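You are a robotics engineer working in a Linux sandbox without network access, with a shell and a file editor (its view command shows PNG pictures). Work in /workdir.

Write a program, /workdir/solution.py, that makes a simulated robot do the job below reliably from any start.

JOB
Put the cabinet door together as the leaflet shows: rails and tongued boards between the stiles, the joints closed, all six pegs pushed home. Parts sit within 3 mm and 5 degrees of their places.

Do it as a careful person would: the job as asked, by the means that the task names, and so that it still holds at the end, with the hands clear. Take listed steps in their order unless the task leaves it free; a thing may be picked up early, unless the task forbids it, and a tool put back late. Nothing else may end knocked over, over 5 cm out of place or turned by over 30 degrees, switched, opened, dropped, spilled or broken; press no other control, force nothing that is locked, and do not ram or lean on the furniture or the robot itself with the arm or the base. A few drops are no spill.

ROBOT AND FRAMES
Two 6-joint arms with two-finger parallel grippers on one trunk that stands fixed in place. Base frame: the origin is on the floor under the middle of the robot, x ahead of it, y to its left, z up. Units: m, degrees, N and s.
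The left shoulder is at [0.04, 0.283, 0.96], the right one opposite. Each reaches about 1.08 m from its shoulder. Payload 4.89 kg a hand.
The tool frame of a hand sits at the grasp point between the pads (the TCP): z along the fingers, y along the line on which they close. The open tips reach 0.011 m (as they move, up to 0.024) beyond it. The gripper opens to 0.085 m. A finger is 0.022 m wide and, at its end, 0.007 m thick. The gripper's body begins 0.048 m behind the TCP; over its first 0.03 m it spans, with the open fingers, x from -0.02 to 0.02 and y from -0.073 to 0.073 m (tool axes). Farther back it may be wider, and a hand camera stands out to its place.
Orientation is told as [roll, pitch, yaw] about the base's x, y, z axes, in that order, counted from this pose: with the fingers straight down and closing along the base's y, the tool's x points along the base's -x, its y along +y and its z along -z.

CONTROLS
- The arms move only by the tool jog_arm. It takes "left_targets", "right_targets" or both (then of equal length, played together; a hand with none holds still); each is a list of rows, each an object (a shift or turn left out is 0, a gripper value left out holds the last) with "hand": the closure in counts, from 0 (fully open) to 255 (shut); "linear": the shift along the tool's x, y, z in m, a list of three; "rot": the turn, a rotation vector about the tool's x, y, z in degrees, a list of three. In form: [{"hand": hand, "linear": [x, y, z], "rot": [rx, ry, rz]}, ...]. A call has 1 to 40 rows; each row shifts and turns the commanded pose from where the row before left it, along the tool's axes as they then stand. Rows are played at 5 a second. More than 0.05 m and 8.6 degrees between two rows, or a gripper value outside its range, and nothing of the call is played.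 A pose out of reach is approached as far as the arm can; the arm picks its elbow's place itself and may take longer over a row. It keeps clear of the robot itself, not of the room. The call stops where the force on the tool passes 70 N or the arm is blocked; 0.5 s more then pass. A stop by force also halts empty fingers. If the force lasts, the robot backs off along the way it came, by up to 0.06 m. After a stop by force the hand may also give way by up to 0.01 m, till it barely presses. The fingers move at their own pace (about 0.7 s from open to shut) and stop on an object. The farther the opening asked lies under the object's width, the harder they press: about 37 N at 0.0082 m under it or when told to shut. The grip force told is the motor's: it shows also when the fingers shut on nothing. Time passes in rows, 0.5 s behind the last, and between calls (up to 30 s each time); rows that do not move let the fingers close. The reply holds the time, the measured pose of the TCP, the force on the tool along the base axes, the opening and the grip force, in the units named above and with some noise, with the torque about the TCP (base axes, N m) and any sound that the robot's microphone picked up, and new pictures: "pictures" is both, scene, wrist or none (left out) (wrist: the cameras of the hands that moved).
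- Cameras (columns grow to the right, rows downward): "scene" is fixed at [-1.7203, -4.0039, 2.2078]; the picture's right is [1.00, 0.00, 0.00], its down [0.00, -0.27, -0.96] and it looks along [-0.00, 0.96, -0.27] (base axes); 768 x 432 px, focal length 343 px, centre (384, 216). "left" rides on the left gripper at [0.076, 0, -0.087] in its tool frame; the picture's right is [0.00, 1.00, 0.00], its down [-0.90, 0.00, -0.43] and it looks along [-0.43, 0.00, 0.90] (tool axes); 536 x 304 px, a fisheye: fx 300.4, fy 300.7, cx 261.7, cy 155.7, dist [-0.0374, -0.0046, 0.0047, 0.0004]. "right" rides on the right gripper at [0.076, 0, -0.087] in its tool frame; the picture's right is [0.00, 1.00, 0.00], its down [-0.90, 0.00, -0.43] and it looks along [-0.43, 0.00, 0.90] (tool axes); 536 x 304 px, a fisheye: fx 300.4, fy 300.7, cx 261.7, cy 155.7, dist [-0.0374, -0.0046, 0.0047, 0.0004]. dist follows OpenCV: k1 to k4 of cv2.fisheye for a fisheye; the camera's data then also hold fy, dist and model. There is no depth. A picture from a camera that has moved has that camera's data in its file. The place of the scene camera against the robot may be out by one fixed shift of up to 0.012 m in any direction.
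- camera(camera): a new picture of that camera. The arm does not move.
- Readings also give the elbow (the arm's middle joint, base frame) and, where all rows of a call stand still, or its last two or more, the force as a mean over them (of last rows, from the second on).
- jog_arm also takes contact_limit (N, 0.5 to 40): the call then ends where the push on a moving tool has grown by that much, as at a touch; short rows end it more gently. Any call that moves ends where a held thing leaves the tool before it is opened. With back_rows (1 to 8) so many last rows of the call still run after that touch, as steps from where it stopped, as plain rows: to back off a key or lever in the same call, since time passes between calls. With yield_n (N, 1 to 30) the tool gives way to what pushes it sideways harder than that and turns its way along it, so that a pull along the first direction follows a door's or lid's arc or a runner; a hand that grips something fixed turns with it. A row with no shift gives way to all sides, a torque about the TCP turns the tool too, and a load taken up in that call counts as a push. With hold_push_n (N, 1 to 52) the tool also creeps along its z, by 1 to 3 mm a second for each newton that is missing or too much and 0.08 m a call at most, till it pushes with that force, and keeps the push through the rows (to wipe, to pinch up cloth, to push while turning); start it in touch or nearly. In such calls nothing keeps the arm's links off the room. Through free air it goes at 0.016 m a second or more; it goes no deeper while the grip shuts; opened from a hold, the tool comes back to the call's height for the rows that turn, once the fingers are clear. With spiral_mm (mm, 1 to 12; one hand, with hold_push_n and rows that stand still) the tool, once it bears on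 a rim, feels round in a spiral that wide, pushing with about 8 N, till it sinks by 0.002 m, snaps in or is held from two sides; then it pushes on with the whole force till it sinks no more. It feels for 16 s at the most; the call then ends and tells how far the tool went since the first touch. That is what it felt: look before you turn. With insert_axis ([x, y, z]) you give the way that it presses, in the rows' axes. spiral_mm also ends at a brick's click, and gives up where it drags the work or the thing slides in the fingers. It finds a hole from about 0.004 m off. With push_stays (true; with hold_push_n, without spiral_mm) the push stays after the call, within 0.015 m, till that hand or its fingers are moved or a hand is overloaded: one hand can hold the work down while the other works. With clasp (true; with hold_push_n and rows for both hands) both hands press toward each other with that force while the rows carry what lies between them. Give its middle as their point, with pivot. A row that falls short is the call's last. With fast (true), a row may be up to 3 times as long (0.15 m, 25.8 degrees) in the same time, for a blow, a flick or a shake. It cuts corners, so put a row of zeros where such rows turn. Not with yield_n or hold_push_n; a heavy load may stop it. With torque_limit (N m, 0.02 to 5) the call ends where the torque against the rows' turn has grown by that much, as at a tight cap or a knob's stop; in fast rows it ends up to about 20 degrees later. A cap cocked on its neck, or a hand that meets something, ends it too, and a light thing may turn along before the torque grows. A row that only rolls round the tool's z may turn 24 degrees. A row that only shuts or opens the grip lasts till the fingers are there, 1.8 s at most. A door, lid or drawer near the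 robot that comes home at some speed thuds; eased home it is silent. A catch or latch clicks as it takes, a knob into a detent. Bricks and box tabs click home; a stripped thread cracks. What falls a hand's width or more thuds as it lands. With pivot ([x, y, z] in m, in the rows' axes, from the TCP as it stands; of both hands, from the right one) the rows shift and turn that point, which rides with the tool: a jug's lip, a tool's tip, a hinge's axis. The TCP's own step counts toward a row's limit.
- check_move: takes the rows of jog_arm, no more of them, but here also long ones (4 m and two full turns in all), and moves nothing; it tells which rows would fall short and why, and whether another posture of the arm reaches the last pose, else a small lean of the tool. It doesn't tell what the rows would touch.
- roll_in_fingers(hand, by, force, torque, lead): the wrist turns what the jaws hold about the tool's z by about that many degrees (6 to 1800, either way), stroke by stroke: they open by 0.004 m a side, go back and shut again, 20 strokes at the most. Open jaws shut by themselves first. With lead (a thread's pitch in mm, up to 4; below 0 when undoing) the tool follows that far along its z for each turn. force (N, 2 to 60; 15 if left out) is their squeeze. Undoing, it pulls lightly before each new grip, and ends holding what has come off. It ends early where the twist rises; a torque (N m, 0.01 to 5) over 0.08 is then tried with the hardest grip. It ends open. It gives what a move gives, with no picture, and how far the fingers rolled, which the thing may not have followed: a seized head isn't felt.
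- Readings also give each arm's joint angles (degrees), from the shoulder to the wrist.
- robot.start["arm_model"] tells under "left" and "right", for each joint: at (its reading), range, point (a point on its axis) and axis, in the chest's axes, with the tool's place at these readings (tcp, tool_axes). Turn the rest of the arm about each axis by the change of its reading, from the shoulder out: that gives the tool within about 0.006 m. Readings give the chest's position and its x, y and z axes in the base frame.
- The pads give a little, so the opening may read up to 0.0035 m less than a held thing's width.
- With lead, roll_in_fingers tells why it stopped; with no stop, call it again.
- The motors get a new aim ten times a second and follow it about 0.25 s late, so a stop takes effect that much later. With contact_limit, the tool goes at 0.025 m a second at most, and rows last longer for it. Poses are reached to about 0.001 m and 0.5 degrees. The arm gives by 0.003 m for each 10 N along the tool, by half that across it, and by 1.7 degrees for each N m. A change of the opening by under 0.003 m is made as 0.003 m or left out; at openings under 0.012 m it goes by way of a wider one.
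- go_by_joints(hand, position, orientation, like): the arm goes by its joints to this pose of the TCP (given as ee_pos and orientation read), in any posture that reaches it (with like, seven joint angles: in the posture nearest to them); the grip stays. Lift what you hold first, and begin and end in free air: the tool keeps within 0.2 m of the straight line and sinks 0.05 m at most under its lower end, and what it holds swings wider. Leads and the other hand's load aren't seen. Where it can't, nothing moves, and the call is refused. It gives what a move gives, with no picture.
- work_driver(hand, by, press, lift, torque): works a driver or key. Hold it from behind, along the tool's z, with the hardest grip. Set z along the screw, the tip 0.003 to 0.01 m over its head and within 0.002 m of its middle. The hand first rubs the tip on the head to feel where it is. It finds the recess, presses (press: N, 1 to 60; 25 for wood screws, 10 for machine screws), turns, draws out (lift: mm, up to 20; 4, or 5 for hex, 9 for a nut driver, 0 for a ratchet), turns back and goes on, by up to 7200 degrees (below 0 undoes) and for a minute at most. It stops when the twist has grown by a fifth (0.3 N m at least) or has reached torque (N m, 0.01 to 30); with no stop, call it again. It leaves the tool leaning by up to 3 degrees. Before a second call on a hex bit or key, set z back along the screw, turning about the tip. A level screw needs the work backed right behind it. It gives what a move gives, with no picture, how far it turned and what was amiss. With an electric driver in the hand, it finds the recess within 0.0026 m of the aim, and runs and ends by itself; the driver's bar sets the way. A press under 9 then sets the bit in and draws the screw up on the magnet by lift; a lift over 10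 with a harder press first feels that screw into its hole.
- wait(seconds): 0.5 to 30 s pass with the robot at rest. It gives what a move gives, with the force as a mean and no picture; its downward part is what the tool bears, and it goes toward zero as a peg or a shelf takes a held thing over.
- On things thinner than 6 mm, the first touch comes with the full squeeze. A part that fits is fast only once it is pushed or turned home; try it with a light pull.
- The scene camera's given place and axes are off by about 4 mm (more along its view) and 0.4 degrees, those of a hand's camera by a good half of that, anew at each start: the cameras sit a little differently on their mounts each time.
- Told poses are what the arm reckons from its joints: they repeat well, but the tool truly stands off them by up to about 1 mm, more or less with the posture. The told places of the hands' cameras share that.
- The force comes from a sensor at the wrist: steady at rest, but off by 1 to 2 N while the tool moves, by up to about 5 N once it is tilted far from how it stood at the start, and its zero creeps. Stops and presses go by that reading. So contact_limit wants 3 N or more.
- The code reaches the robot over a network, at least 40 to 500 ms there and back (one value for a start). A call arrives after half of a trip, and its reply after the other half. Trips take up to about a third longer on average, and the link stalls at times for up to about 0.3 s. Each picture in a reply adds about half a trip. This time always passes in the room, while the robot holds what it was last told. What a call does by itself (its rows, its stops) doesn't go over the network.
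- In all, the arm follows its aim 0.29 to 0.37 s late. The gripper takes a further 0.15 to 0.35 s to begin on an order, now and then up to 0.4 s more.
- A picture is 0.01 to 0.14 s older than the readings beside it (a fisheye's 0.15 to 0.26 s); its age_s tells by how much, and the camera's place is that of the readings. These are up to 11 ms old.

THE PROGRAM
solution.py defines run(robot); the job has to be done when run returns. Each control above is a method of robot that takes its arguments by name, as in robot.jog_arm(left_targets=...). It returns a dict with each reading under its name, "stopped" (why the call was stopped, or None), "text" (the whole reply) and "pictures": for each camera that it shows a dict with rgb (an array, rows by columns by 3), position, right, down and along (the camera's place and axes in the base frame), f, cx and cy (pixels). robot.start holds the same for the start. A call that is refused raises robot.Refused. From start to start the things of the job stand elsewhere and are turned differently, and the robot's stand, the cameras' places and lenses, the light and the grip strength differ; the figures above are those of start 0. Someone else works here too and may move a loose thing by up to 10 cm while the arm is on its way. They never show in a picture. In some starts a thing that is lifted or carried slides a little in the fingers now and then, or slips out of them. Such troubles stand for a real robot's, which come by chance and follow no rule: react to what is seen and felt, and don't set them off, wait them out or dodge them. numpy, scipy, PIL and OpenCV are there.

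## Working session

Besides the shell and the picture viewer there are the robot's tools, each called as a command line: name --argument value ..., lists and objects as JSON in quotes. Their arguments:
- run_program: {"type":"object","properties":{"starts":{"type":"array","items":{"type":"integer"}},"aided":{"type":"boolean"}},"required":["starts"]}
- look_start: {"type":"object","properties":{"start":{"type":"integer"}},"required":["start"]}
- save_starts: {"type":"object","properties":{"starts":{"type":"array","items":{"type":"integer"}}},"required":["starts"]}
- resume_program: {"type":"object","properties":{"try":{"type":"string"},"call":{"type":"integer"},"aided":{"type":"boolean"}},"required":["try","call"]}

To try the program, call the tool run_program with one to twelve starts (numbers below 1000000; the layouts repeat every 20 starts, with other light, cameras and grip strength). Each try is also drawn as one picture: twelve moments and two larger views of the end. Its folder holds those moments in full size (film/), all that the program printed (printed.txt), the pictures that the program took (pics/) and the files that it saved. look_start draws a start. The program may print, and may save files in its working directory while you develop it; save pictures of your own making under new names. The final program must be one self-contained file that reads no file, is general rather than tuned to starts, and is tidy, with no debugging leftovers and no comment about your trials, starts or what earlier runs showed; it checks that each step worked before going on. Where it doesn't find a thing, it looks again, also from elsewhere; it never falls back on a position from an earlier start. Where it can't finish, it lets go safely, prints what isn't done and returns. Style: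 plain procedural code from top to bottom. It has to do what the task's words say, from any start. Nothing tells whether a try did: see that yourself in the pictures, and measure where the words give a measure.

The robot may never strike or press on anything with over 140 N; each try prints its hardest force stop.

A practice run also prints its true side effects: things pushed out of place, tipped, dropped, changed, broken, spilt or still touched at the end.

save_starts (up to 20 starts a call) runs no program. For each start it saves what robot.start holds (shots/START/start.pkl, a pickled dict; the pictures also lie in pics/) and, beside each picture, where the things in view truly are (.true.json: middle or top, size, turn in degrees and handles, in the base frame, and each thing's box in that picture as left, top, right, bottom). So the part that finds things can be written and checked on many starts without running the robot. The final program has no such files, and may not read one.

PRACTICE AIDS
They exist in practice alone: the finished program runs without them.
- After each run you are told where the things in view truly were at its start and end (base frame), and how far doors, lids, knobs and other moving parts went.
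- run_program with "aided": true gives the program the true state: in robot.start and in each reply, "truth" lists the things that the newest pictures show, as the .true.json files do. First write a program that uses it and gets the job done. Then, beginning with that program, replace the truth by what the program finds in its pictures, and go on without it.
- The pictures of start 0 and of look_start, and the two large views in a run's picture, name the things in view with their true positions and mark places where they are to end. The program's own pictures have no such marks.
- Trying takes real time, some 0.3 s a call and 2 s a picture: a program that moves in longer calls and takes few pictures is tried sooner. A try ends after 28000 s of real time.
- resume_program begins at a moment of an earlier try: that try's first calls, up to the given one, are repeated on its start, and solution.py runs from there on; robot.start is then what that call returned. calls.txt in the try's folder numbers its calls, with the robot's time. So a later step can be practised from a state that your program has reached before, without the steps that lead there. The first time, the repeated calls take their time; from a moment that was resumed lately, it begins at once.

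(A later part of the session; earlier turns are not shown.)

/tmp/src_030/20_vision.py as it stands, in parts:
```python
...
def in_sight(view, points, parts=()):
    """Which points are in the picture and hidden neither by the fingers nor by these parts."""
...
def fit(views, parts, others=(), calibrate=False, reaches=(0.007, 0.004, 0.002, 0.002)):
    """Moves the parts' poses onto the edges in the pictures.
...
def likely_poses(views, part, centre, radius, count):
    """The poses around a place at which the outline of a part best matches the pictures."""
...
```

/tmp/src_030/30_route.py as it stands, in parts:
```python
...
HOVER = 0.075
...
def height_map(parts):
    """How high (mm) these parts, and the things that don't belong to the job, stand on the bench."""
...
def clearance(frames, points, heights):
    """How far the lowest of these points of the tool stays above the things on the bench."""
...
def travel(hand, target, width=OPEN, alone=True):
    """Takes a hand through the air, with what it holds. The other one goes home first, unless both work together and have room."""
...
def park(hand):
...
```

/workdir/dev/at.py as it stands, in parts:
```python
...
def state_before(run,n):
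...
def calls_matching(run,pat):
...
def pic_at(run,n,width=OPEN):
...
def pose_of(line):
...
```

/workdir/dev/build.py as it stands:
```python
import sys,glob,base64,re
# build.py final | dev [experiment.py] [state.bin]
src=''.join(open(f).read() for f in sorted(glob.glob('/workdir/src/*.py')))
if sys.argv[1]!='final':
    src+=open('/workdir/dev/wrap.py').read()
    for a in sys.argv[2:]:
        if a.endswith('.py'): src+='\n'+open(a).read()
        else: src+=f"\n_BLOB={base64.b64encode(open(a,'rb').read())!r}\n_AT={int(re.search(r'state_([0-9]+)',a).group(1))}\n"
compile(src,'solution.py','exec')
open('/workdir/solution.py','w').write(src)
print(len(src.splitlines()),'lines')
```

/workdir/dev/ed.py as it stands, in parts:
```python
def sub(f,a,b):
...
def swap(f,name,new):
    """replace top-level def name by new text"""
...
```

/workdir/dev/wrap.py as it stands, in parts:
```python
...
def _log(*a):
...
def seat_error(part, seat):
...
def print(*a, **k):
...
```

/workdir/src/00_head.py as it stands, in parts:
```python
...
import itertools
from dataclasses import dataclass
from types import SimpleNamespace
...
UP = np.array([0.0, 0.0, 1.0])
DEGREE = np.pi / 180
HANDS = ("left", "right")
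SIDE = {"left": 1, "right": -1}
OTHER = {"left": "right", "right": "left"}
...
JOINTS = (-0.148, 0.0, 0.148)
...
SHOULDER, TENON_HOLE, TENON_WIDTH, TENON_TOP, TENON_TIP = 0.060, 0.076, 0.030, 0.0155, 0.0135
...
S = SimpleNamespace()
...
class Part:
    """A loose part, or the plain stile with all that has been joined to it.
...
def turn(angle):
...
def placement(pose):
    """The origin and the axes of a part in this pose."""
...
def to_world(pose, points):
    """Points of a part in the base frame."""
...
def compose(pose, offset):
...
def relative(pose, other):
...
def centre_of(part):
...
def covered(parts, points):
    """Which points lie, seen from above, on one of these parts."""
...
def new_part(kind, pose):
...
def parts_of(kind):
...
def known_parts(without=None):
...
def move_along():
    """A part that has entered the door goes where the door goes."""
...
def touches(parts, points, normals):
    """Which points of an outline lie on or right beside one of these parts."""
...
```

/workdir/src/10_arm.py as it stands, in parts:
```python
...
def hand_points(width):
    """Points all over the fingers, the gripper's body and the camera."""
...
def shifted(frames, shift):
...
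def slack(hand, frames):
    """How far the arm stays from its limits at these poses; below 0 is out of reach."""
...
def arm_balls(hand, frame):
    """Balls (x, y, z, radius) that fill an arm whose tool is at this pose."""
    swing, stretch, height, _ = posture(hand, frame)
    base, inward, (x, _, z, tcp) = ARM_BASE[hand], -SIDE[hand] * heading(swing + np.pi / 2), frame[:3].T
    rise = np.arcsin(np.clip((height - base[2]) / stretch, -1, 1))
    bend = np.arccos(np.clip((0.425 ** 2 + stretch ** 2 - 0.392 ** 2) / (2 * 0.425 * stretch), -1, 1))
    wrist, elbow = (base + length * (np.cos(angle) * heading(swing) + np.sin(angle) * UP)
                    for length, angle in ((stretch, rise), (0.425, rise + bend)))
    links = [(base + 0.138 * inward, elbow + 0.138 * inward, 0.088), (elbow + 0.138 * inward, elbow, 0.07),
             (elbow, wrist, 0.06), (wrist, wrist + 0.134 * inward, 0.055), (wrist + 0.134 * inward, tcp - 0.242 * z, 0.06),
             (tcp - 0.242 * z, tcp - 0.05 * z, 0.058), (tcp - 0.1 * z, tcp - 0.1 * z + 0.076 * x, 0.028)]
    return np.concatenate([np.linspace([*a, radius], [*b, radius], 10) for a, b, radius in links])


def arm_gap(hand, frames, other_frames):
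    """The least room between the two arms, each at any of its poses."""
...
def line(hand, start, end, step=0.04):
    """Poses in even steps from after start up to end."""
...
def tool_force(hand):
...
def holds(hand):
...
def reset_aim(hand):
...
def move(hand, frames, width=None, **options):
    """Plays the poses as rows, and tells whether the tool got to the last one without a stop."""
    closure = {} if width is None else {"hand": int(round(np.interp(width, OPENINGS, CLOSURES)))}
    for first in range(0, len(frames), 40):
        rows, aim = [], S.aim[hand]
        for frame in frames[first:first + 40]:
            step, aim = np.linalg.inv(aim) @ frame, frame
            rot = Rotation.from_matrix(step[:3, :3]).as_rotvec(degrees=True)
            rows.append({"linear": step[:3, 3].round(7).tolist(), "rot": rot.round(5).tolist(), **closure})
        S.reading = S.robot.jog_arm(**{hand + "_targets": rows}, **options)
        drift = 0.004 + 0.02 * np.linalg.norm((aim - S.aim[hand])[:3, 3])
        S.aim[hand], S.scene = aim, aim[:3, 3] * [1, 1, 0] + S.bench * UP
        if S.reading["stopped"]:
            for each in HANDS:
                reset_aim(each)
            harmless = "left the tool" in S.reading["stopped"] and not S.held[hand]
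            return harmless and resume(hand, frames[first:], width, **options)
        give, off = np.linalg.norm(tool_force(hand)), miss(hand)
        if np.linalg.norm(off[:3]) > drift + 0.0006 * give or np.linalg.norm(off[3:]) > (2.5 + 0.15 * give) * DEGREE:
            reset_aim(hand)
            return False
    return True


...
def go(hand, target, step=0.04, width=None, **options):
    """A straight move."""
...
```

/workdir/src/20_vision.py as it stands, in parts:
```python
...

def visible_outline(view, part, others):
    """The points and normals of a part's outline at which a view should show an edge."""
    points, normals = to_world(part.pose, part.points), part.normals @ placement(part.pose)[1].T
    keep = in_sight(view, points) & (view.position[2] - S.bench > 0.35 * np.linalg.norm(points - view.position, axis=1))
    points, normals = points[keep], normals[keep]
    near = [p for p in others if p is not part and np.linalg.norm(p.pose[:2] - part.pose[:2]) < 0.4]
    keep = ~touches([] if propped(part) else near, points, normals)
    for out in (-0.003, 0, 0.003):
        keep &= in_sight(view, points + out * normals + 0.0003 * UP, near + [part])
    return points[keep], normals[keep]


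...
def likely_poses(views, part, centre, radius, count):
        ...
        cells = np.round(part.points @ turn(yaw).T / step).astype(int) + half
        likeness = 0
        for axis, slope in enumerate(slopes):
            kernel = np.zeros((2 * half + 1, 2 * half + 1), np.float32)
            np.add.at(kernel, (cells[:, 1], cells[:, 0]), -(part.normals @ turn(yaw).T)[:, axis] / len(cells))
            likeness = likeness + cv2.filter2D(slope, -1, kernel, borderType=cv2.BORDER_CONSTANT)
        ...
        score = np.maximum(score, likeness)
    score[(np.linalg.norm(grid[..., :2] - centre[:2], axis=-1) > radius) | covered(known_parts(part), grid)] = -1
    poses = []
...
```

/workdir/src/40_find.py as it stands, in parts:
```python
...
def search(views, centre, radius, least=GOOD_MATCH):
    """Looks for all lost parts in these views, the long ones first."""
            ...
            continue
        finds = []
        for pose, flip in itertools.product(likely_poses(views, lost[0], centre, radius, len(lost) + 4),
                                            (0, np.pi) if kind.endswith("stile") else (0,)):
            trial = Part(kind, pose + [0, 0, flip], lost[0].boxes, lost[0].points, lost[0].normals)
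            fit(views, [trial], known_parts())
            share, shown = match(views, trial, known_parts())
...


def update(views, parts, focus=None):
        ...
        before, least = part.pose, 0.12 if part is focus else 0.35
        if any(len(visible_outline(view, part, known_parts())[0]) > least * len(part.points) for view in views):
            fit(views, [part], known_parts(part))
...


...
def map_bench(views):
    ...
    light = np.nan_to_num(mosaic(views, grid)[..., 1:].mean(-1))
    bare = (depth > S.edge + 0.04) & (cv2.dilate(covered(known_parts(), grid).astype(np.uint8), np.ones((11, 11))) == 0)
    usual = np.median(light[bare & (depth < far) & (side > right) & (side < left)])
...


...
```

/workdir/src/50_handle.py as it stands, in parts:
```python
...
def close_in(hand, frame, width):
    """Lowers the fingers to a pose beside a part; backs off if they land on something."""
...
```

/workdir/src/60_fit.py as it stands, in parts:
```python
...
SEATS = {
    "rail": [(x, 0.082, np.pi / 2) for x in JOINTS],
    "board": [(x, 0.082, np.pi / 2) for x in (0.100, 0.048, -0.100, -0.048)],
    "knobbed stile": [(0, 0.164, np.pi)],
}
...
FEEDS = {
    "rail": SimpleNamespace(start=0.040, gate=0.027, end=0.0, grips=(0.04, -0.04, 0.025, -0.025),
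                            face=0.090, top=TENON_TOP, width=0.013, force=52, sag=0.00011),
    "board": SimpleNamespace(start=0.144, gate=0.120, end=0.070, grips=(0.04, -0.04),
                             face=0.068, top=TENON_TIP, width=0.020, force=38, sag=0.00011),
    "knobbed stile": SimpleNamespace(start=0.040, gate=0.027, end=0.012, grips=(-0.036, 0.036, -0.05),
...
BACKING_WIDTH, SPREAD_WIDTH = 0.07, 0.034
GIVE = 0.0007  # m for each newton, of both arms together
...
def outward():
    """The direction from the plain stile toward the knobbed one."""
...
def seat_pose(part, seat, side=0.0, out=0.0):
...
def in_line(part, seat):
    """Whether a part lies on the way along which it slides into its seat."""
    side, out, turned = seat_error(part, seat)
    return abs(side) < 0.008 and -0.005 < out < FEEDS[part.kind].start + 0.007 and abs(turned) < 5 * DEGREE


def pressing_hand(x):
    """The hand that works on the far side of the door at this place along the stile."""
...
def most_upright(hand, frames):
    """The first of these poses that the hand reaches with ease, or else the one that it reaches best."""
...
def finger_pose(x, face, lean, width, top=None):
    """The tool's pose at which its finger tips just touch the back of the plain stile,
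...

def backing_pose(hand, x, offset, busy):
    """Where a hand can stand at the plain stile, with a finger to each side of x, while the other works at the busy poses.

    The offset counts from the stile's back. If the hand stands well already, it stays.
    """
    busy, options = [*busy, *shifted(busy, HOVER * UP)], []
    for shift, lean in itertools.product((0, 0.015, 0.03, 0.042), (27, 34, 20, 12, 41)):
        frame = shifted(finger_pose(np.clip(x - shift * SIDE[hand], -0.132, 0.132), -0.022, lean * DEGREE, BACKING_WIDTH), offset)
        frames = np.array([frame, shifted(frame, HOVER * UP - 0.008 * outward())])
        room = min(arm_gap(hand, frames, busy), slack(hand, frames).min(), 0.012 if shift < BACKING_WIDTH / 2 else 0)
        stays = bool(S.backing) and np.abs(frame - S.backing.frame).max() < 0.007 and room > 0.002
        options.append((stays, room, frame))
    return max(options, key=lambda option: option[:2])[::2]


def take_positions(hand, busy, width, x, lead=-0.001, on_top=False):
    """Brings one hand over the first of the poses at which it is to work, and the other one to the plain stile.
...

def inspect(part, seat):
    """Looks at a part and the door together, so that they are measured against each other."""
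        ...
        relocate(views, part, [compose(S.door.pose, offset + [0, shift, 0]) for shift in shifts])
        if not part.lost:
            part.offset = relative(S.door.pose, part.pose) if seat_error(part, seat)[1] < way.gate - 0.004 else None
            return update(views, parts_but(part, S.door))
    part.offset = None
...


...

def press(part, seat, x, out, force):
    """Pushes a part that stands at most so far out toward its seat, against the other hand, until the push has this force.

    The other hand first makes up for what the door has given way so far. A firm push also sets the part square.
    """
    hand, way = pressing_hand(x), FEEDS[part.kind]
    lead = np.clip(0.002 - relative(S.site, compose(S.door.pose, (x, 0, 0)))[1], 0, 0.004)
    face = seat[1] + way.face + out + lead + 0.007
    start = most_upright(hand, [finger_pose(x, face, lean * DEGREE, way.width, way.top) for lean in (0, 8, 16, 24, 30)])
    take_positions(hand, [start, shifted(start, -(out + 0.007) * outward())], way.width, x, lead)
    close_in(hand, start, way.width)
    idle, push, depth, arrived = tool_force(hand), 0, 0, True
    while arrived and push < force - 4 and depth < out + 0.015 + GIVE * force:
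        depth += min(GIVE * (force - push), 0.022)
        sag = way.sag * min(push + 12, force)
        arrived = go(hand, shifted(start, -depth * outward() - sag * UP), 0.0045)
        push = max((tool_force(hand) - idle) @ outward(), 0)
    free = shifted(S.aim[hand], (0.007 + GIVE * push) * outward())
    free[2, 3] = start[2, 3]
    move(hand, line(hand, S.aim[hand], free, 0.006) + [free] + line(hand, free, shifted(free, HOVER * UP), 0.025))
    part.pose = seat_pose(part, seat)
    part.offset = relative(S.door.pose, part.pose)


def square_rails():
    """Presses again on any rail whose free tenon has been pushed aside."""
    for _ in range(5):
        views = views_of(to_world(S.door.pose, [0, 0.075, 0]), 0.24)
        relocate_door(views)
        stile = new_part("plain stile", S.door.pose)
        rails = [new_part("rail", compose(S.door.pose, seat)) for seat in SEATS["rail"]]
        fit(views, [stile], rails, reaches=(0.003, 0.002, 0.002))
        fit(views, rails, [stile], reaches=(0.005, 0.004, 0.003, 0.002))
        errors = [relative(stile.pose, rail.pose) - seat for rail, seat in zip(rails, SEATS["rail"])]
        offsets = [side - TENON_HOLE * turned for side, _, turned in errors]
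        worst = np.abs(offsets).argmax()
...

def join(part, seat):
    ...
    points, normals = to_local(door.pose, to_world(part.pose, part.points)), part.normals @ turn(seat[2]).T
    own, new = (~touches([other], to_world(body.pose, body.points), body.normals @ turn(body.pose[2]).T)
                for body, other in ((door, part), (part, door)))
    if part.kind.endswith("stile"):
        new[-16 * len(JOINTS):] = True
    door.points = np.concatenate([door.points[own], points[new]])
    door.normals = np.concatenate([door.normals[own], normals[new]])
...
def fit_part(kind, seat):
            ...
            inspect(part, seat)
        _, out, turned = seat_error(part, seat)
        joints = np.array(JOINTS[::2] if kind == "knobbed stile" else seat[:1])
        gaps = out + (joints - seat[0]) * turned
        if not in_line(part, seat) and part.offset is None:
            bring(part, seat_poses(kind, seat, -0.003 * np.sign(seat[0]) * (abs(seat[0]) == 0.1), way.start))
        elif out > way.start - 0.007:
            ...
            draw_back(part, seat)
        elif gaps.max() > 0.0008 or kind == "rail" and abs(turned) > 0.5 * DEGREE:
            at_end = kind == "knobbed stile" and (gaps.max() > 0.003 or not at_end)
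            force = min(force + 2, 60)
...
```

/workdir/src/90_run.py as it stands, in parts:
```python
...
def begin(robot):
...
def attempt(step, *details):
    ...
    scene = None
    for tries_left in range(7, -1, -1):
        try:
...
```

View /tmp/a.png

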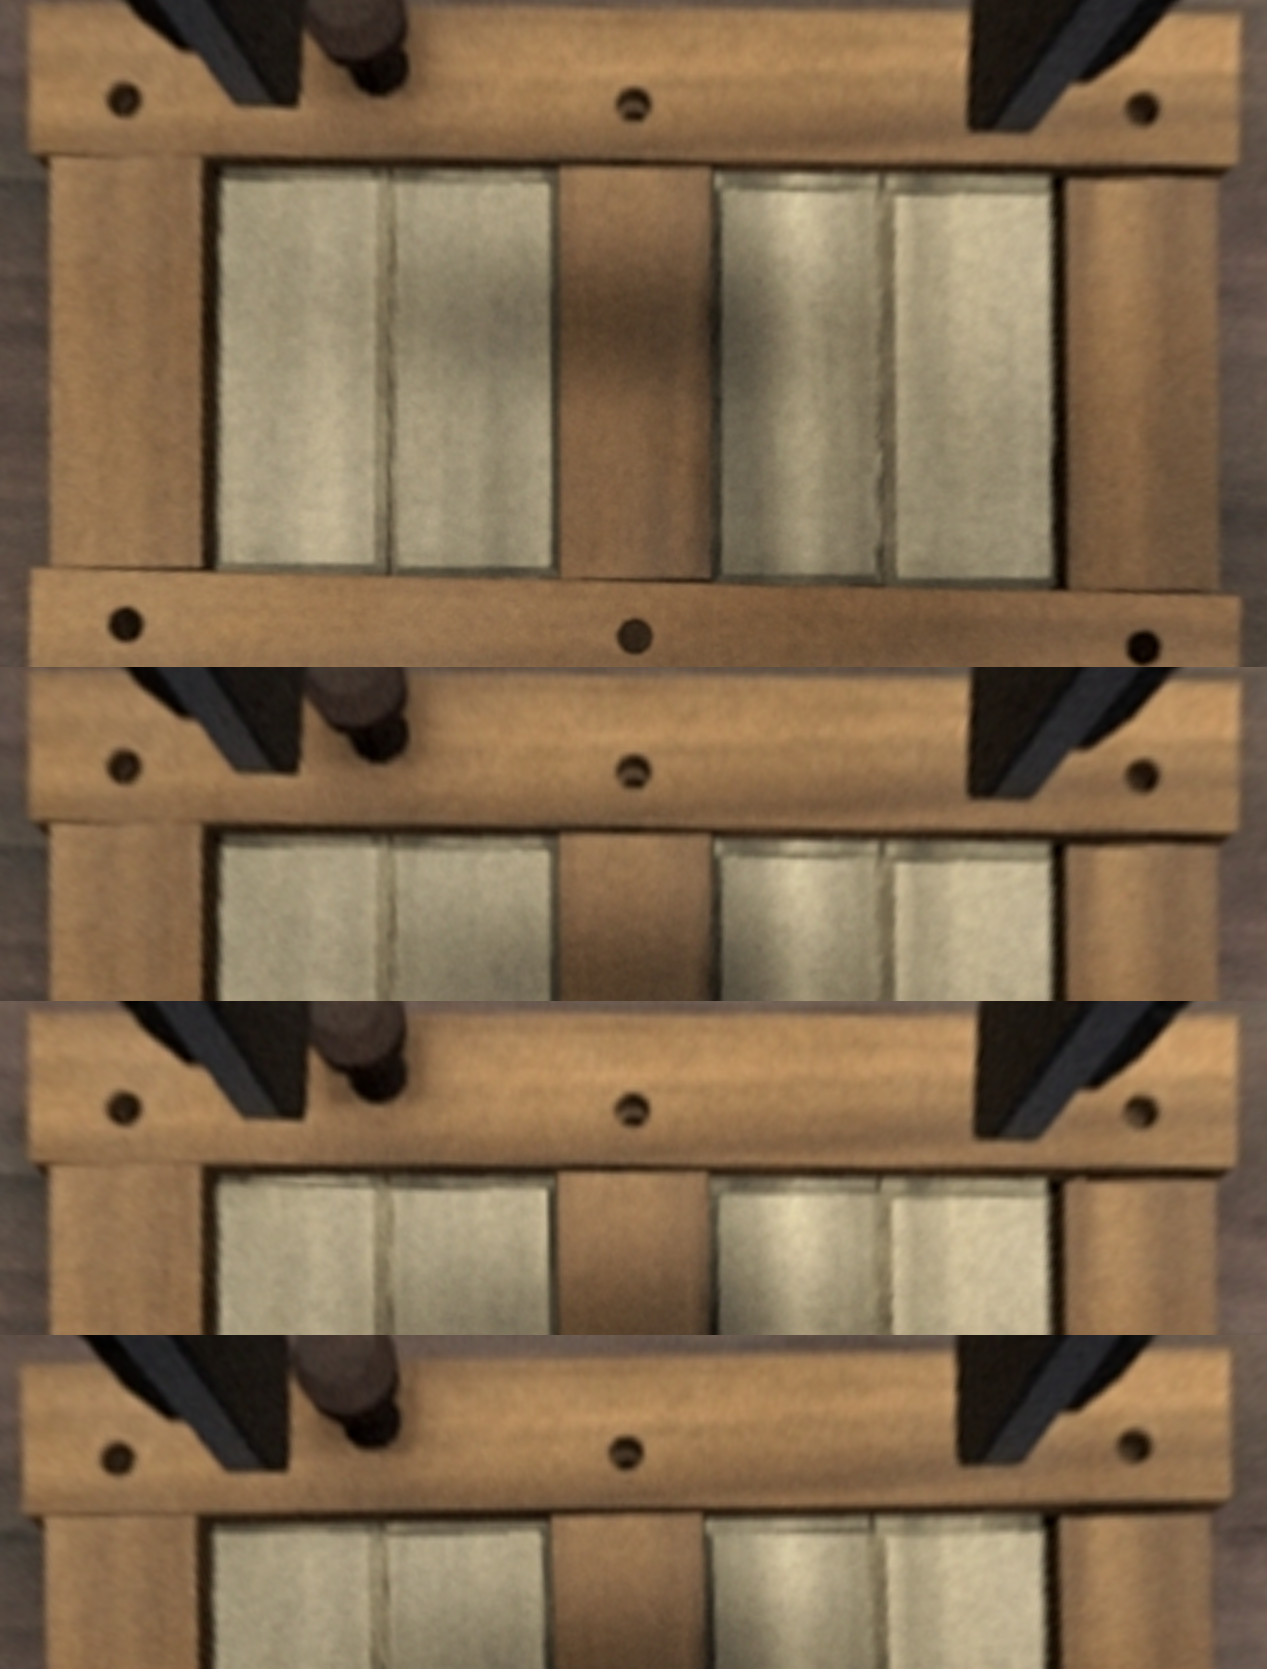

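```bash
cd /workdir && cat > dev/e3.py <<'EOF'
def rows_for(hand, frames):
    rows, aim = [], S.aim[hand]
    for frame in frames:
        step, aim = np.linalg.inv(aim) @ frame, frame
        rows.append({"linear": step[:3, 3].round(7).tolist(), "rot": Rotation.from_matrix(step[:3, :3]).as_rotvec(degrees=True).round(5).tolist()})
    return rows
def _main(robot):
    begin(robot)
    x = -0.048
    for shift, blean in ((0, 27), (0, 41), (0.03, 27), (0.03, 41), (0.015, 34), (0, 15)):
        bf = shifted(finger_pose(x - shift, -0.022, blean * DEGREE, BACKING_WIDTH), -0.01 * outward())
        park("right")
        travel("left", shifted(bf, 0.06 * UP), BACKING_WIDTH); go("left", bf, 0.01)
        for lean in (8, 24, 32):
            fs = [shifted(finger_pose(x, face, lean * DEGREE, 0.02, TENON_TIP), 0.03 * UP) for face in np.arange(0.26, 0.04, -0.01)]
            fs = [f for f in fs if slack("right", f) > 0]
            r = robot.r.check_move(right_targets=rows_for("right", [shifted(fs[0], 0.05 * UP)] + fs))
            gaps = [round(arm_gap("right", [f], [bf]) * 1000) for f in fs]
            _log("EXP", shift, blean, lean, gaps, "|", r["text"][:400].replace("\n", " "))
        go("left", shifted(bf, 0.06 * UP))
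EOF
python3 dev/build.py dev dev/e3.py runs/033_start117/state_0422*.bin
```

```text
1938 lines
```

resume_program --try "033_start117" --call 422

```text
start 117: the program ran to its end; ended at 943 s after 36 calls; force stops 0; side effects: none; picture: runs/034_start117/film.png
truly, at the start (base frame, m): plain door stile middle [0.941, -0.028, 0.751], turned -124.0 degrees; knobbed door stile middle [0.72, -0.053, 0.764], turned -85.0 degrees; door rail middle [0.893, 0.173, 0.751], turned -91.0 degrees; door rail middle [0.953, 0.248, 0.751], turned -92.0 degrees; door rail middle [0.899, 0.379, 0.751], turned 107.0 degrees; tongued board middle [0.758, -0.304, 0.749], turned -95.0 degrees; tongued board middle [0.786, -0.42, 0.749], turned -114.0 degrees; tongued board middle [0.949, -0.341, 0.749], turned -91.0 degrees; tongued board middle [0.974, -0.443, 0.749], turned -90.0 degrees; door peg middle [0.732, 0.356, 0.768], turned -92.0 degrees; door peg middle [0.731, 0.318, 0.768], turned -92.0 degrees; door peg middle [0.729, 0.28, 0.768], turned -92.0 degrees; door peg middle [0.728, 0.242, 0.768], turned -92.0 degrees; door peg middle [0.727, 0.204, 0.768], turned -92.0 degrees; door peg middle [0.726, 0.166, 0.768], turned -92.0 degrees; peg block middle [0.729, 0.261, 0.75], turned -92.0 degrees
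truly, at the end (base frame, m): plain door stile middle [0.709, -0.06, 0.751], turned 93.0 degrees; knobbed door stile middle [0.85, -0.516, 0.764], turned -180.0 degrees; door rail middle [0.782, 0.093, 0.751], turned -86.0 degrees; door rail middle [0.791, -0.055, 0.751], turned -87.0 degrees; door rail middle [0.799, -0.203, 0.751], turned 93.0 degrees; tongued board middle [0.796, -0.154, 0.749], turned -87.0 degrees; tongued board middle [0.785, 0.045, 0.749], turned -87.0 degrees; tongued board middle [0.793, -0.103, 0.749], turned -87.0 degrees; tongued board middle [0.974, -0.443, 0.749], turned -90.0 degrees; door peg middle [0.732, 0.356, 0.768], turned -92.0 degrees; door peg middle [0.731, 0.318, 0.768], turned -92.0 degrees; door peg middle [0.729, 0.28, 0.768], turned -92.0 degrees; door peg middle [0.728, 0.242, 0.768], turned -92.0 degrees; door peg middle [0.727, 0.204, 0.768], turned -92.0 degrees; door peg middle [0.726, 0.166, 0.768], turned -92.0 degrees; peg block middle [0.729, 0.261, 0.75], turned -92.0 degrees
calls 440 real 28
```

```bash
cd /workdir && grep -E "EXP|TROUBLE|Error" runs/034*/log.txt | cut -c1-480
```

```text
EXP 0 27 8 [64, 79, 91, 82, 74, 65, 56, 48, 39, 30, 21, 12, 3, -5, -14] | every row is in reach
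EXP 0 27 24 [56, 68, 70, 61, 52, 44, 35, 26, 18, 9, 1, -8, -16, -25, -33, -40, -48, -56, -64, -70, -77] | right hand would fall short: row 15, 16, 17, 18, 19, 20, 21, 22 (row 15: the arm would meet the other arm; short by 0.009 m and 0.0 degrees; no clear posture reaches the last pose from here; it does with the tool turned by [9.0, 11.0, 4.0] degrees about the base axes)
EXP 0 27 32 [61, 52, 43, 34, 26, 17, 9, 0, -9, -17, -25, -34, -42, -50, -57, -65, -72, -78, -83, -85, -88, -91] | right hand would fall short: row 12, 13, 14, 15, 16, 17, 18, 19, 20, 21, 22, 23 (row 12: the arm would meet the other arm; short by 0.012 m and 0.0 degrees; no clear posture reaches the last pose from here; it does with the tool turned by [13.0, 1.0, 8.0] degrees about the base axes)
EXP 0 41 8 [50, 68, 83, 97, 90, 82, 73, 65, 57, 49, 41, 34, 26, 19, 12] | every row is in reach
EXP 0 41 24 [40, 55, 69, 81, 87, 80, 72, 65, 57, 50, 43, 36, 29, 21, 14, 7, 0, -7, -14, -21, -28] | right hand would fall short: row 21, 22 (row 21: the arm would meet the other arm; short by 0.005 m and 0.0 degrees; no clear posture reaches the last pose from here; it does with the tool turned by [-10.0, 10.0, -4.0] degrees about the base axes)
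EXP 0 41 32 [51, 63, 71, 64, 57, 49, 42, 35, 28, 20, 13, 6, -1, -9, -15, -23, -30, -36, -43, -50, -56, -62] | right hand would fall short: row 17, 18, 19, 20, 21, 22, 23 (row 17: the arm would meet the other arm; short by 0.01 m and 0.0 degrees; no clear posture reaches the last pose from here; it does with the tool turned by [-1.0, 15.0, 0.0] degrees about the base axes)
EXP 0.03 27 8 [83, 98, 97, 88, 79, 71, 62, 53, 44, 36, 27, 18, 10, 2, -6] | every row is in reach
EXP 0.03 27 24 [76, 85, 76, 68, 59, 51, 43, 35, 27, 19, 11, 4, -4, -11, -18, -25, -31, -37, -42, -48, -52] | right hand would fall short: row 19, 20, 21, 22 (row 19: the arm would meet the other arm; short by 0.011 m and 0.0 degrees; no clear posture reaches the last pose from here; it does with the tool turned by [-1.0, 15.0, 0.0] degrees about the base axes)
EXP 0.03 27 32 [67, 59, 50, 42, 34, 26, 18, 10, 2, -5, -12, -20, -27, -33, -39, -44, -49, -53, -55, -57, -60, -62] | right hand would fall short: row 15, 16, 17, 18, 19, 20, 21, 22, 23 (row 15: the arm would meet the other arm; short by 0.012 m and 0.0 degrees; no clear posture reaches the last pose from here; it does with the tool turned by [8.0, 11.0, 6.0] degrees about the base axes)
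EXP 0.03 41 8 [70, 87, 101, 101, 93, 84, 76, 68, 60, 52, 45, 38, 30, 23, 16] | every row is in reach
EXP 0.03 41 24 [62, 75, 88, 99, 93, 86, 79, 71, 65, 58, 51, 44, 37, 30, 24, 17, 10, 3, -4, -12, -18] | every row is in reach
EXP 0.03 41 32 [71, 82, 78, 70, 64, 56, 49, 43, 36, 29, 22, 16, 9, 3, -3, -10, -16, -21, -27, -32, -37, -41] | right hand would fall short: row 22, 23 (row 22: the arm would meet the other arm; short by 0.01 m and 0.0 degrees; no clear posture reaches the last pose from here; it does with the tool turned by [-1.0, 15.0, 0.0] degrees about the base axes)
EXP 0.015 34 8 [63, 79, 93, 93, 84, 75, 67, 59, 51, 42, 34, 26, 18, 10, 1] | every row is in reach
EXP 0.015 34 24 [55, 68, 80, 82, 74, 66, 58, 50, 42, 34, 27, 19, 11, 4, -4, -11, -18, -25, -32, -39, -45] | right hand would fall short: row 19, 20, 21, 22 (row 19: the arm would meet the other arm; short by 0.005 m and 0.0 degrees; no clear posture reaches the last pose from here; it does with the tool turned by [-10.0, 10.0, -4.0] degrees about the base axes)
EXP 0.015 34 32 [64, 69, 61, 53, 46, 38, 30, 22, 15, 7, -1, -8, -15, -23, -30, -37, -43, -50, -55, -60, -64, -68] | right hand would fall short: row 15, 16, 17, 18, 19, 20, 21, 22, 23 (row 15: the arm would meet the other arm; short by 0.008 m and 0.0 degrees; no clear posture reaches the last pose from here; it does with the tool turned by [-1.0, 15.0, 0.0] degrees about the base axes)
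EXP 0 15 8 [64, 54, 44, 35, 25, 16, 7, -3, -12, -21, -30, -38, -46, -54, -61] | right hand would fall short: row 11, 12, 13, 14, 15, 16 (row 11: the arm would meet the other arm; short by 0.005 m and 0.0 degrees; no clear posture reaches the last pose from here; it does with the tool turned by [-1.0, 15.0, 0.0] degrees about the base axes)
EXP 0 15 24 [51, 42, 33, 23, 14, 5, -5, -14, -23, -32, -40, -49, -58, -66, -73, -80, -84, -87, -90, -94, -97] | right hand would fall short: row 10, 11, 12, 13, 14, 15, 16, 17, 18, 19, 20, 21, 22 (row 10: the arm would meet the other arm; short by 0.007 m and 0.0 degrees; no clear posture reaches the last pose from here; it does with the tool turned by [14.0, 1.0, 6.0] degrees about the base axes)
EXP 0 15 32 [29, 20, 11, 2, -8, -17, -27, -36, -45, -53, -61, -69, -76, -83, -88, -90, -92, -93, -97, -101, -102, -105] | right hand would fall short: row 8, 9, 10, 11, 12, 13, 14, 15, 16, 17, 18, 19, 20, 21, 22, 23 (row 8: the arm would meet the other arm; short by 0.012 m and 0.0 degrees; no clear posture reaches the last pose from here; it does with the tool turned by [17.0, 22.0, 11.0] degrees about the base axes)
```

```bash
cd /workdir && cp -r src /tmp/src_033 && cat > /tmp/p2.py <<'EOF'
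exec(open('/workdir/dev/ed.py').read())
swap('src/00_head.py','touches','''
def exposed(part, others):
    """Which points of a part's outline lie neither on nor right beside the others. A hole in its top always shows."""
    points = to_world(part.pose, part.points)
    dark = to_world(part.pose, part.points + 0.0045 * part.normals)
    holes = covered([part], dark) & (part.points[:, 2] > TENON_TOP + 0.001)
    return holes | ~(covered(others, points) | covered(others, dark))
''')
swap('src/20_vision.py','visible_outline','''
def visible_outline(view, part, others):
    """The points and normals of a part's outline at which a view should show an edge."""
    near = [p for p in others if p is not part and np.linalg.norm(p.pose[:2] - part.pose[:2]) < 0.4]
    points, normals = to_world(part.pose, part.points), part.normals @ placement(part.pose)[1].T
    steep = view.position[2] - S.bench > 0.35 * np.linalg.norm(points - view.position, axis=1)
    keep = steep & in_sight(view, points) & exposed(part, near)
    for out in (-0.003, 0, 0.003):
        keep[keep] = in_sight(view, (points + out * normals)[keep] + 0.0003 * UP, near + [part])
    return points[keep], normals[keep]
''')
f='src/10_arm.py'
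sub(f,'''(wrist, wrist + 0.134 * inward, 0.055), (wrist + 0.134 * inward, tcp - 0.242 * z, 0.06),
             (tcp - 0.242 * z, tcp - 0.05 * z, 0.058), (tcp - 0.1 * z, tcp - 0.1 * z + 0.076 * x, 0.028)]''',
'''(wrist, wrist + 0.134 * inward, 0.053), (wrist + 0.134 * inward, tcp - 0.242 * z, 0.056),
             (tcp - 0.242 * z, tcp - 0.05 * z, 0.054), (tcp - 0.1 * z, tcp - 0.1 * z + 0.076 * x, 0.025)]''')
sub(f,'''            for each in HANDS:
                reset_aim(each)
            harmless = "left the tool" in S.reading["stopped"] and not S.held[hand]
            return harmless and resume(hand, frames[first:], width, **options)
''','''            other_aim = S.aim[OTHER[hand]]
            for each in HANDS:
                reset_aim(each)
            harmless = "left the tool" in S.reading["stopped"] and (holds(hand) or not S.held[hand])
            return harmless and resume(hand, other_aim, frames[first:], width, **options)
''')
swap(f,'resume','''
def resume(hand, other_aim, frames, width, **options):
    """Goes on with a move that ended only because empty fingers came off something they had been touching.

    Any stop lets both arms go slack, so the other hand first takes up its push again.
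    """
    if np.linalg.norm((other_aim - S.aim[OTHER[hand]])[:3, 3]) > 0.0025:
        go(OTHER[hand], other_aim, 0.004)
    nearest = np.argmin([np.linalg.norm((frame - S.aim[hand])[:3]) for frame in frames])
    return move(hand, line(hand, S.aim[hand], frames[nearest], 0.006) + list(frames[nearest + 1:]), width, **options)
''')
f='src/40_find.py'
sub(f,'''        finds = []
        for pose, flip in itertools.product(likely_poses(views, lost[0], centre, radius, len(lost) + 4),
                                            (0, np.pi) if kind.endswith("stile") else (0,)):
            trial = Part(kind, pose + [0, 0, flip], lost[0].boxes, lost[0].points, lost[0].normals)
''','''        free = exposed(lost[0], [part for part in S.parts if part.offset is not None and lost[0] is S.door])
        model, finds = replace(lost[0], points=lost[0].points[free], normals=lost[0].normals[free]), []
        for pose, flip in itertools.product(likely_poses(views, model, centre, radius, len(lost) + 4),
                                            (0, np.pi) if kind.endswith("stile") else (0,)):
            trial = replace(model, pose=pose + [0, 0, flip])
''')
sub('src/00_head.py','import dataclass','import dataclass, replace')
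sub('src/20_vision.py','covered(known_parts(part), grid)','covered(known_parts(), grid)')
f='src/60_fit.py'
swap(f,'backing_pose','''
def backing_pose(hand, x, offset, busy):
    """Where a hand can stand at the plain stile, with a finger to each side of x, while the other works at the busy poses.

    The offset counts from the stile's back. If the hand stands well already, it stays.
    """
    busy, heights, options = [*busy, *shifted(busy, HOVER * UP)], height_map(parts_of("peg block")), []
    for shift, lean in itertools.product((0, 0.015, 0.028), (27, 34, 20, 12, 41)):
        frame = shifted(finger_pose(np.clip(x - shift * SIDE[hand], -0.132, 0.132), -0.022, lean * DEGREE, BACKING_WIDTH), offset)
        frames = np.array([frame, shifted(frame, HOVER * UP - 0.008 * outward())])
        room = min(arm_gap(hand, frames, busy), slack(hand, frames).min(), 0.008)
        room -= 0.1 * (clearance(frame, hand_points(BACKING_WIDTH), heights) < 0)
        stays = bool(S.backing) and np.abs(frame - S.backing.frame).max() < 0.007 and room > 0.002
        options.append((stays, room, frame))
    return max(options, key=lambda option: option[:2])[::2]
''')
sub(f,'''def inspect(part, seat):''','''def true_up(views, others):
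    """Takes the door's pose from the plain stile alone, as the rails may stand a little askew."""
    stile = new_part("plain stile", S.door.pose)
    fit(views, [stile], [replace(S.door, boxes=S.door.boxes[1:]), *others], reaches=(0.004, 0.003, 0.002, 0.002))
    S.door.pose = stile.pose


def inspect(part, seat):''')
sub(f,'''        if not part.lost:
            part.offset = relative''','''        if not part.lost:
            true_up(views, [part])
            part.offset = relative''')
swap(f,'press','''
def press(part, seat, x, out, force):
    """Pushes a part that stands at most so far out toward its seat, against the other hand, until the push has this force.

    The other hand first makes up for what the door has given way so far. A firm push also sets the part square.
    """
    hand, way = pressing_hand(x), FEEDS[part.kind]
    lead = np.clip(0.002 - relative(S.site, compose(S.door.pose, (x, 0, 0)))[1], 0, 0.004)
    face, rest = seat[1] + way.face + lead + 0.007, out if out < 0.04 else 0.005
    far, near = (most_upright(hand, [finger_pose(x, face + gap, lean * DEGREE, way.width, way.top) for lean in (0, 8, 16, 24, 30)])
                 for gap in (out, rest))
    take_positions(hand, [far, near, shifted(near, -(rest + 0.007) * outward())], way.width, x, lead)
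    close_in(hand, far, way.width)
    idle, push, depth, arrived = tool_force(hand), 0, 0, True
    if rest < out:
        go(hand, near, 0.005, contact_limit=10)
    start = S.aim[hand]
    while arrived and push < force - 4 and depth < rest + 0.02 + GIVE * force:
        depth += min(GIVE * (force - push), 0.022)
        sag = way.sag * min(push + 12, force)
        arrived = go(hand, shifted(start, -depth * outward() - sag * UP), 0.0045)
        push = max((tool_force(hand) - idle) @ outward(), 0)
    free = shifted(S.aim[hand], (0.007 + GIVE * push) * outward())
    free[2, 3] = start[2, 3]
    move(hand, line(hand, S.aim[hand], free, 0.006) + [free] + line(hand, free, shifted(free, HOVER * UP), 0.025))
    part.pose = seat_pose(part, seat)
    part.offset = relative(S.door.pose, part.pose)
''')
sub(f,'''        stile = new_part("plain stile", S.door.pose)
        rails = [new_part("rail", compose(S.door.pose, seat)) for seat in SEATS["rail"]]
        fit(views, [stile], rails, reaches=(0.003, 0.002, 0.002))
        fit(views, rails, [stile], reaches=(0.005, 0.004, 0.003, 0.002))
        errors = [relative(stile.pose, rail.pose) - seat for rail, seat in zip(rails, SEATS["rail"])]
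''','''        true_up(views, [])
        rails = [new_part("rail", compose(S.door.pose, seat)) for seat in SEATS["rail"]]
        fit(views, rails, [new_part("plain stile", S.door.pose)], reaches=(0.005, 0.004, 0.003, 0.002))
        errors = [seat_error(rail, seat) for rail, seat in zip(rails, SEATS["rail"])]
''')
sub(f,'''    own, new = (~touches([other], to_world(body.pose, body.points), body.normals @ turn(body.pose[2]).T)
                for body, other in ((door, part), (part, door)))
    if part.kind.endswith("stile"):
        new[-16 * len(JOINTS):] = True
''','''    own, new = exposed(door, [part]), exposed(part, [door])
''')
sub(f,'''        _, out, turned = seat_error(part, seat)
''','''        side, out, turned = seat_error(part, seat)
''')
sub(f,'''        elif gaps.max() > 0.0008 or kind == "rail" and abs(turned) > 0.5 * DEGREE:
''','''        elif gaps.max() > 0.0008 or askew:
''')
sub(f,'''        gaps = out + (joints - seat[0]) * turned
''','''        gaps = out + (joints - seat[0]) * turned
        askew = {"rail": abs(turned) > 0.5 * DEGREE, "board": False, "knobbed stile": abs(side) > 0.0016}[kind]
''')
sub('src/90_run.py','range(7, -1, -1)','range(11, -1, -1)')
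EOF
python3 /tmp/p2.py && grep -n "touches(" src/*.py dev/wrap.py; cat > /tmp/t.py <<'EOF'
exec(open('/workdir/dev/at.py').read())
# true_up on the knobbed-stile views of 113, and the search for the door in 114
run='runs/033_start113'; state_before(run,420); k=parts_of('knobbed stile')[0]
for (n,l),(n2,l2) in zip(calls_matching(run,r'match relocate plain'),[(0,0)]*999):
    if n<430 or n>680: continue
    m=[x for x in calls_matching(run,r'match relocate knob') if x[0]==n]
    if not m: continue
    v=pic_at(run,n); S.door.pose=pose_of(l); k.pose=pose_of(m[0][1]); e0=seat_error(k,SEATS['knobbed stile'][0]); true_up([v],[k]); e=seat_error(k,SEATS['knobbed stile'][0])
    print(n,(e0*[1000,1000,57.3]).round(1),(e*[1000,1000,57.3]).round(1))
run='runs/033_start114'; state_before(run,480); k=parts_of('knobbed stile')[0]
S.door.pose=np.array([0.648,-0.0623,-1.5807]); k.offset=np.array([0,0.164,np.pi]); 
for n in (507,509,511,513):
    S.door.lost=True; move_along(); v=pic_at(run,n); search([v],centre_of(S.door),0.2); print(n,S.door.lost,S.door.pose,k.lost)
    S.door.pose=np.array([0.648,-0.0623,-1.5807])
EOF
python3 /tmp/t.py
```

```text
448 [-0.1  6.1 -0.6] [-3.9  2.8  0.7]
464 [-0.1  5.5 -0.6] [-3.8  2.4  0.7]
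480 [-0.2  5.5 -0.6] [-3.8  2.5  0.7]
496 [-0.1  5.1 -0.5] [-3.7  2.2  0.8]
513 [-0.   5.2 -0.4] [-3.5  2.3  0.8]
529 [-0.1  5.  -0.4] [-3.4  2.3  0.7]
545 [-0.2  5.  -0.4] [-3.5  2.2  0.8]
561 [-0.   5.  -0.4] [-3.2  2.4  0.7]
577 [-0.1  4.8 -0.3] [-3.1  2.2  0.7]
593 [-0.2  4.4 -0.3] [-3.2  2.1  0.7]
609 [-0.2  4.3 -0.2] [-3.1  2.   0.7]
625 [-0.1  4.7 -0.3] [-3.1  2.2  0.7]
641 [-0.2  4.4 -0.1] [-3.   2.   0.8]
658 [-2.2  1.8  0.8] [-2.9  1.9  0.9]
674 [-0.  -0.4 -0.1] [-0.2 -0.2 -0.1]
507 False [ 0.6407 -0.0569  4.6296] False
509 False [ 0.6398 -0.0569  4.6243] False
511 True [ 0.648  -0.0623 -1.5807] True
513 False [ 0.6394 -0.0564  4.6249] False
```

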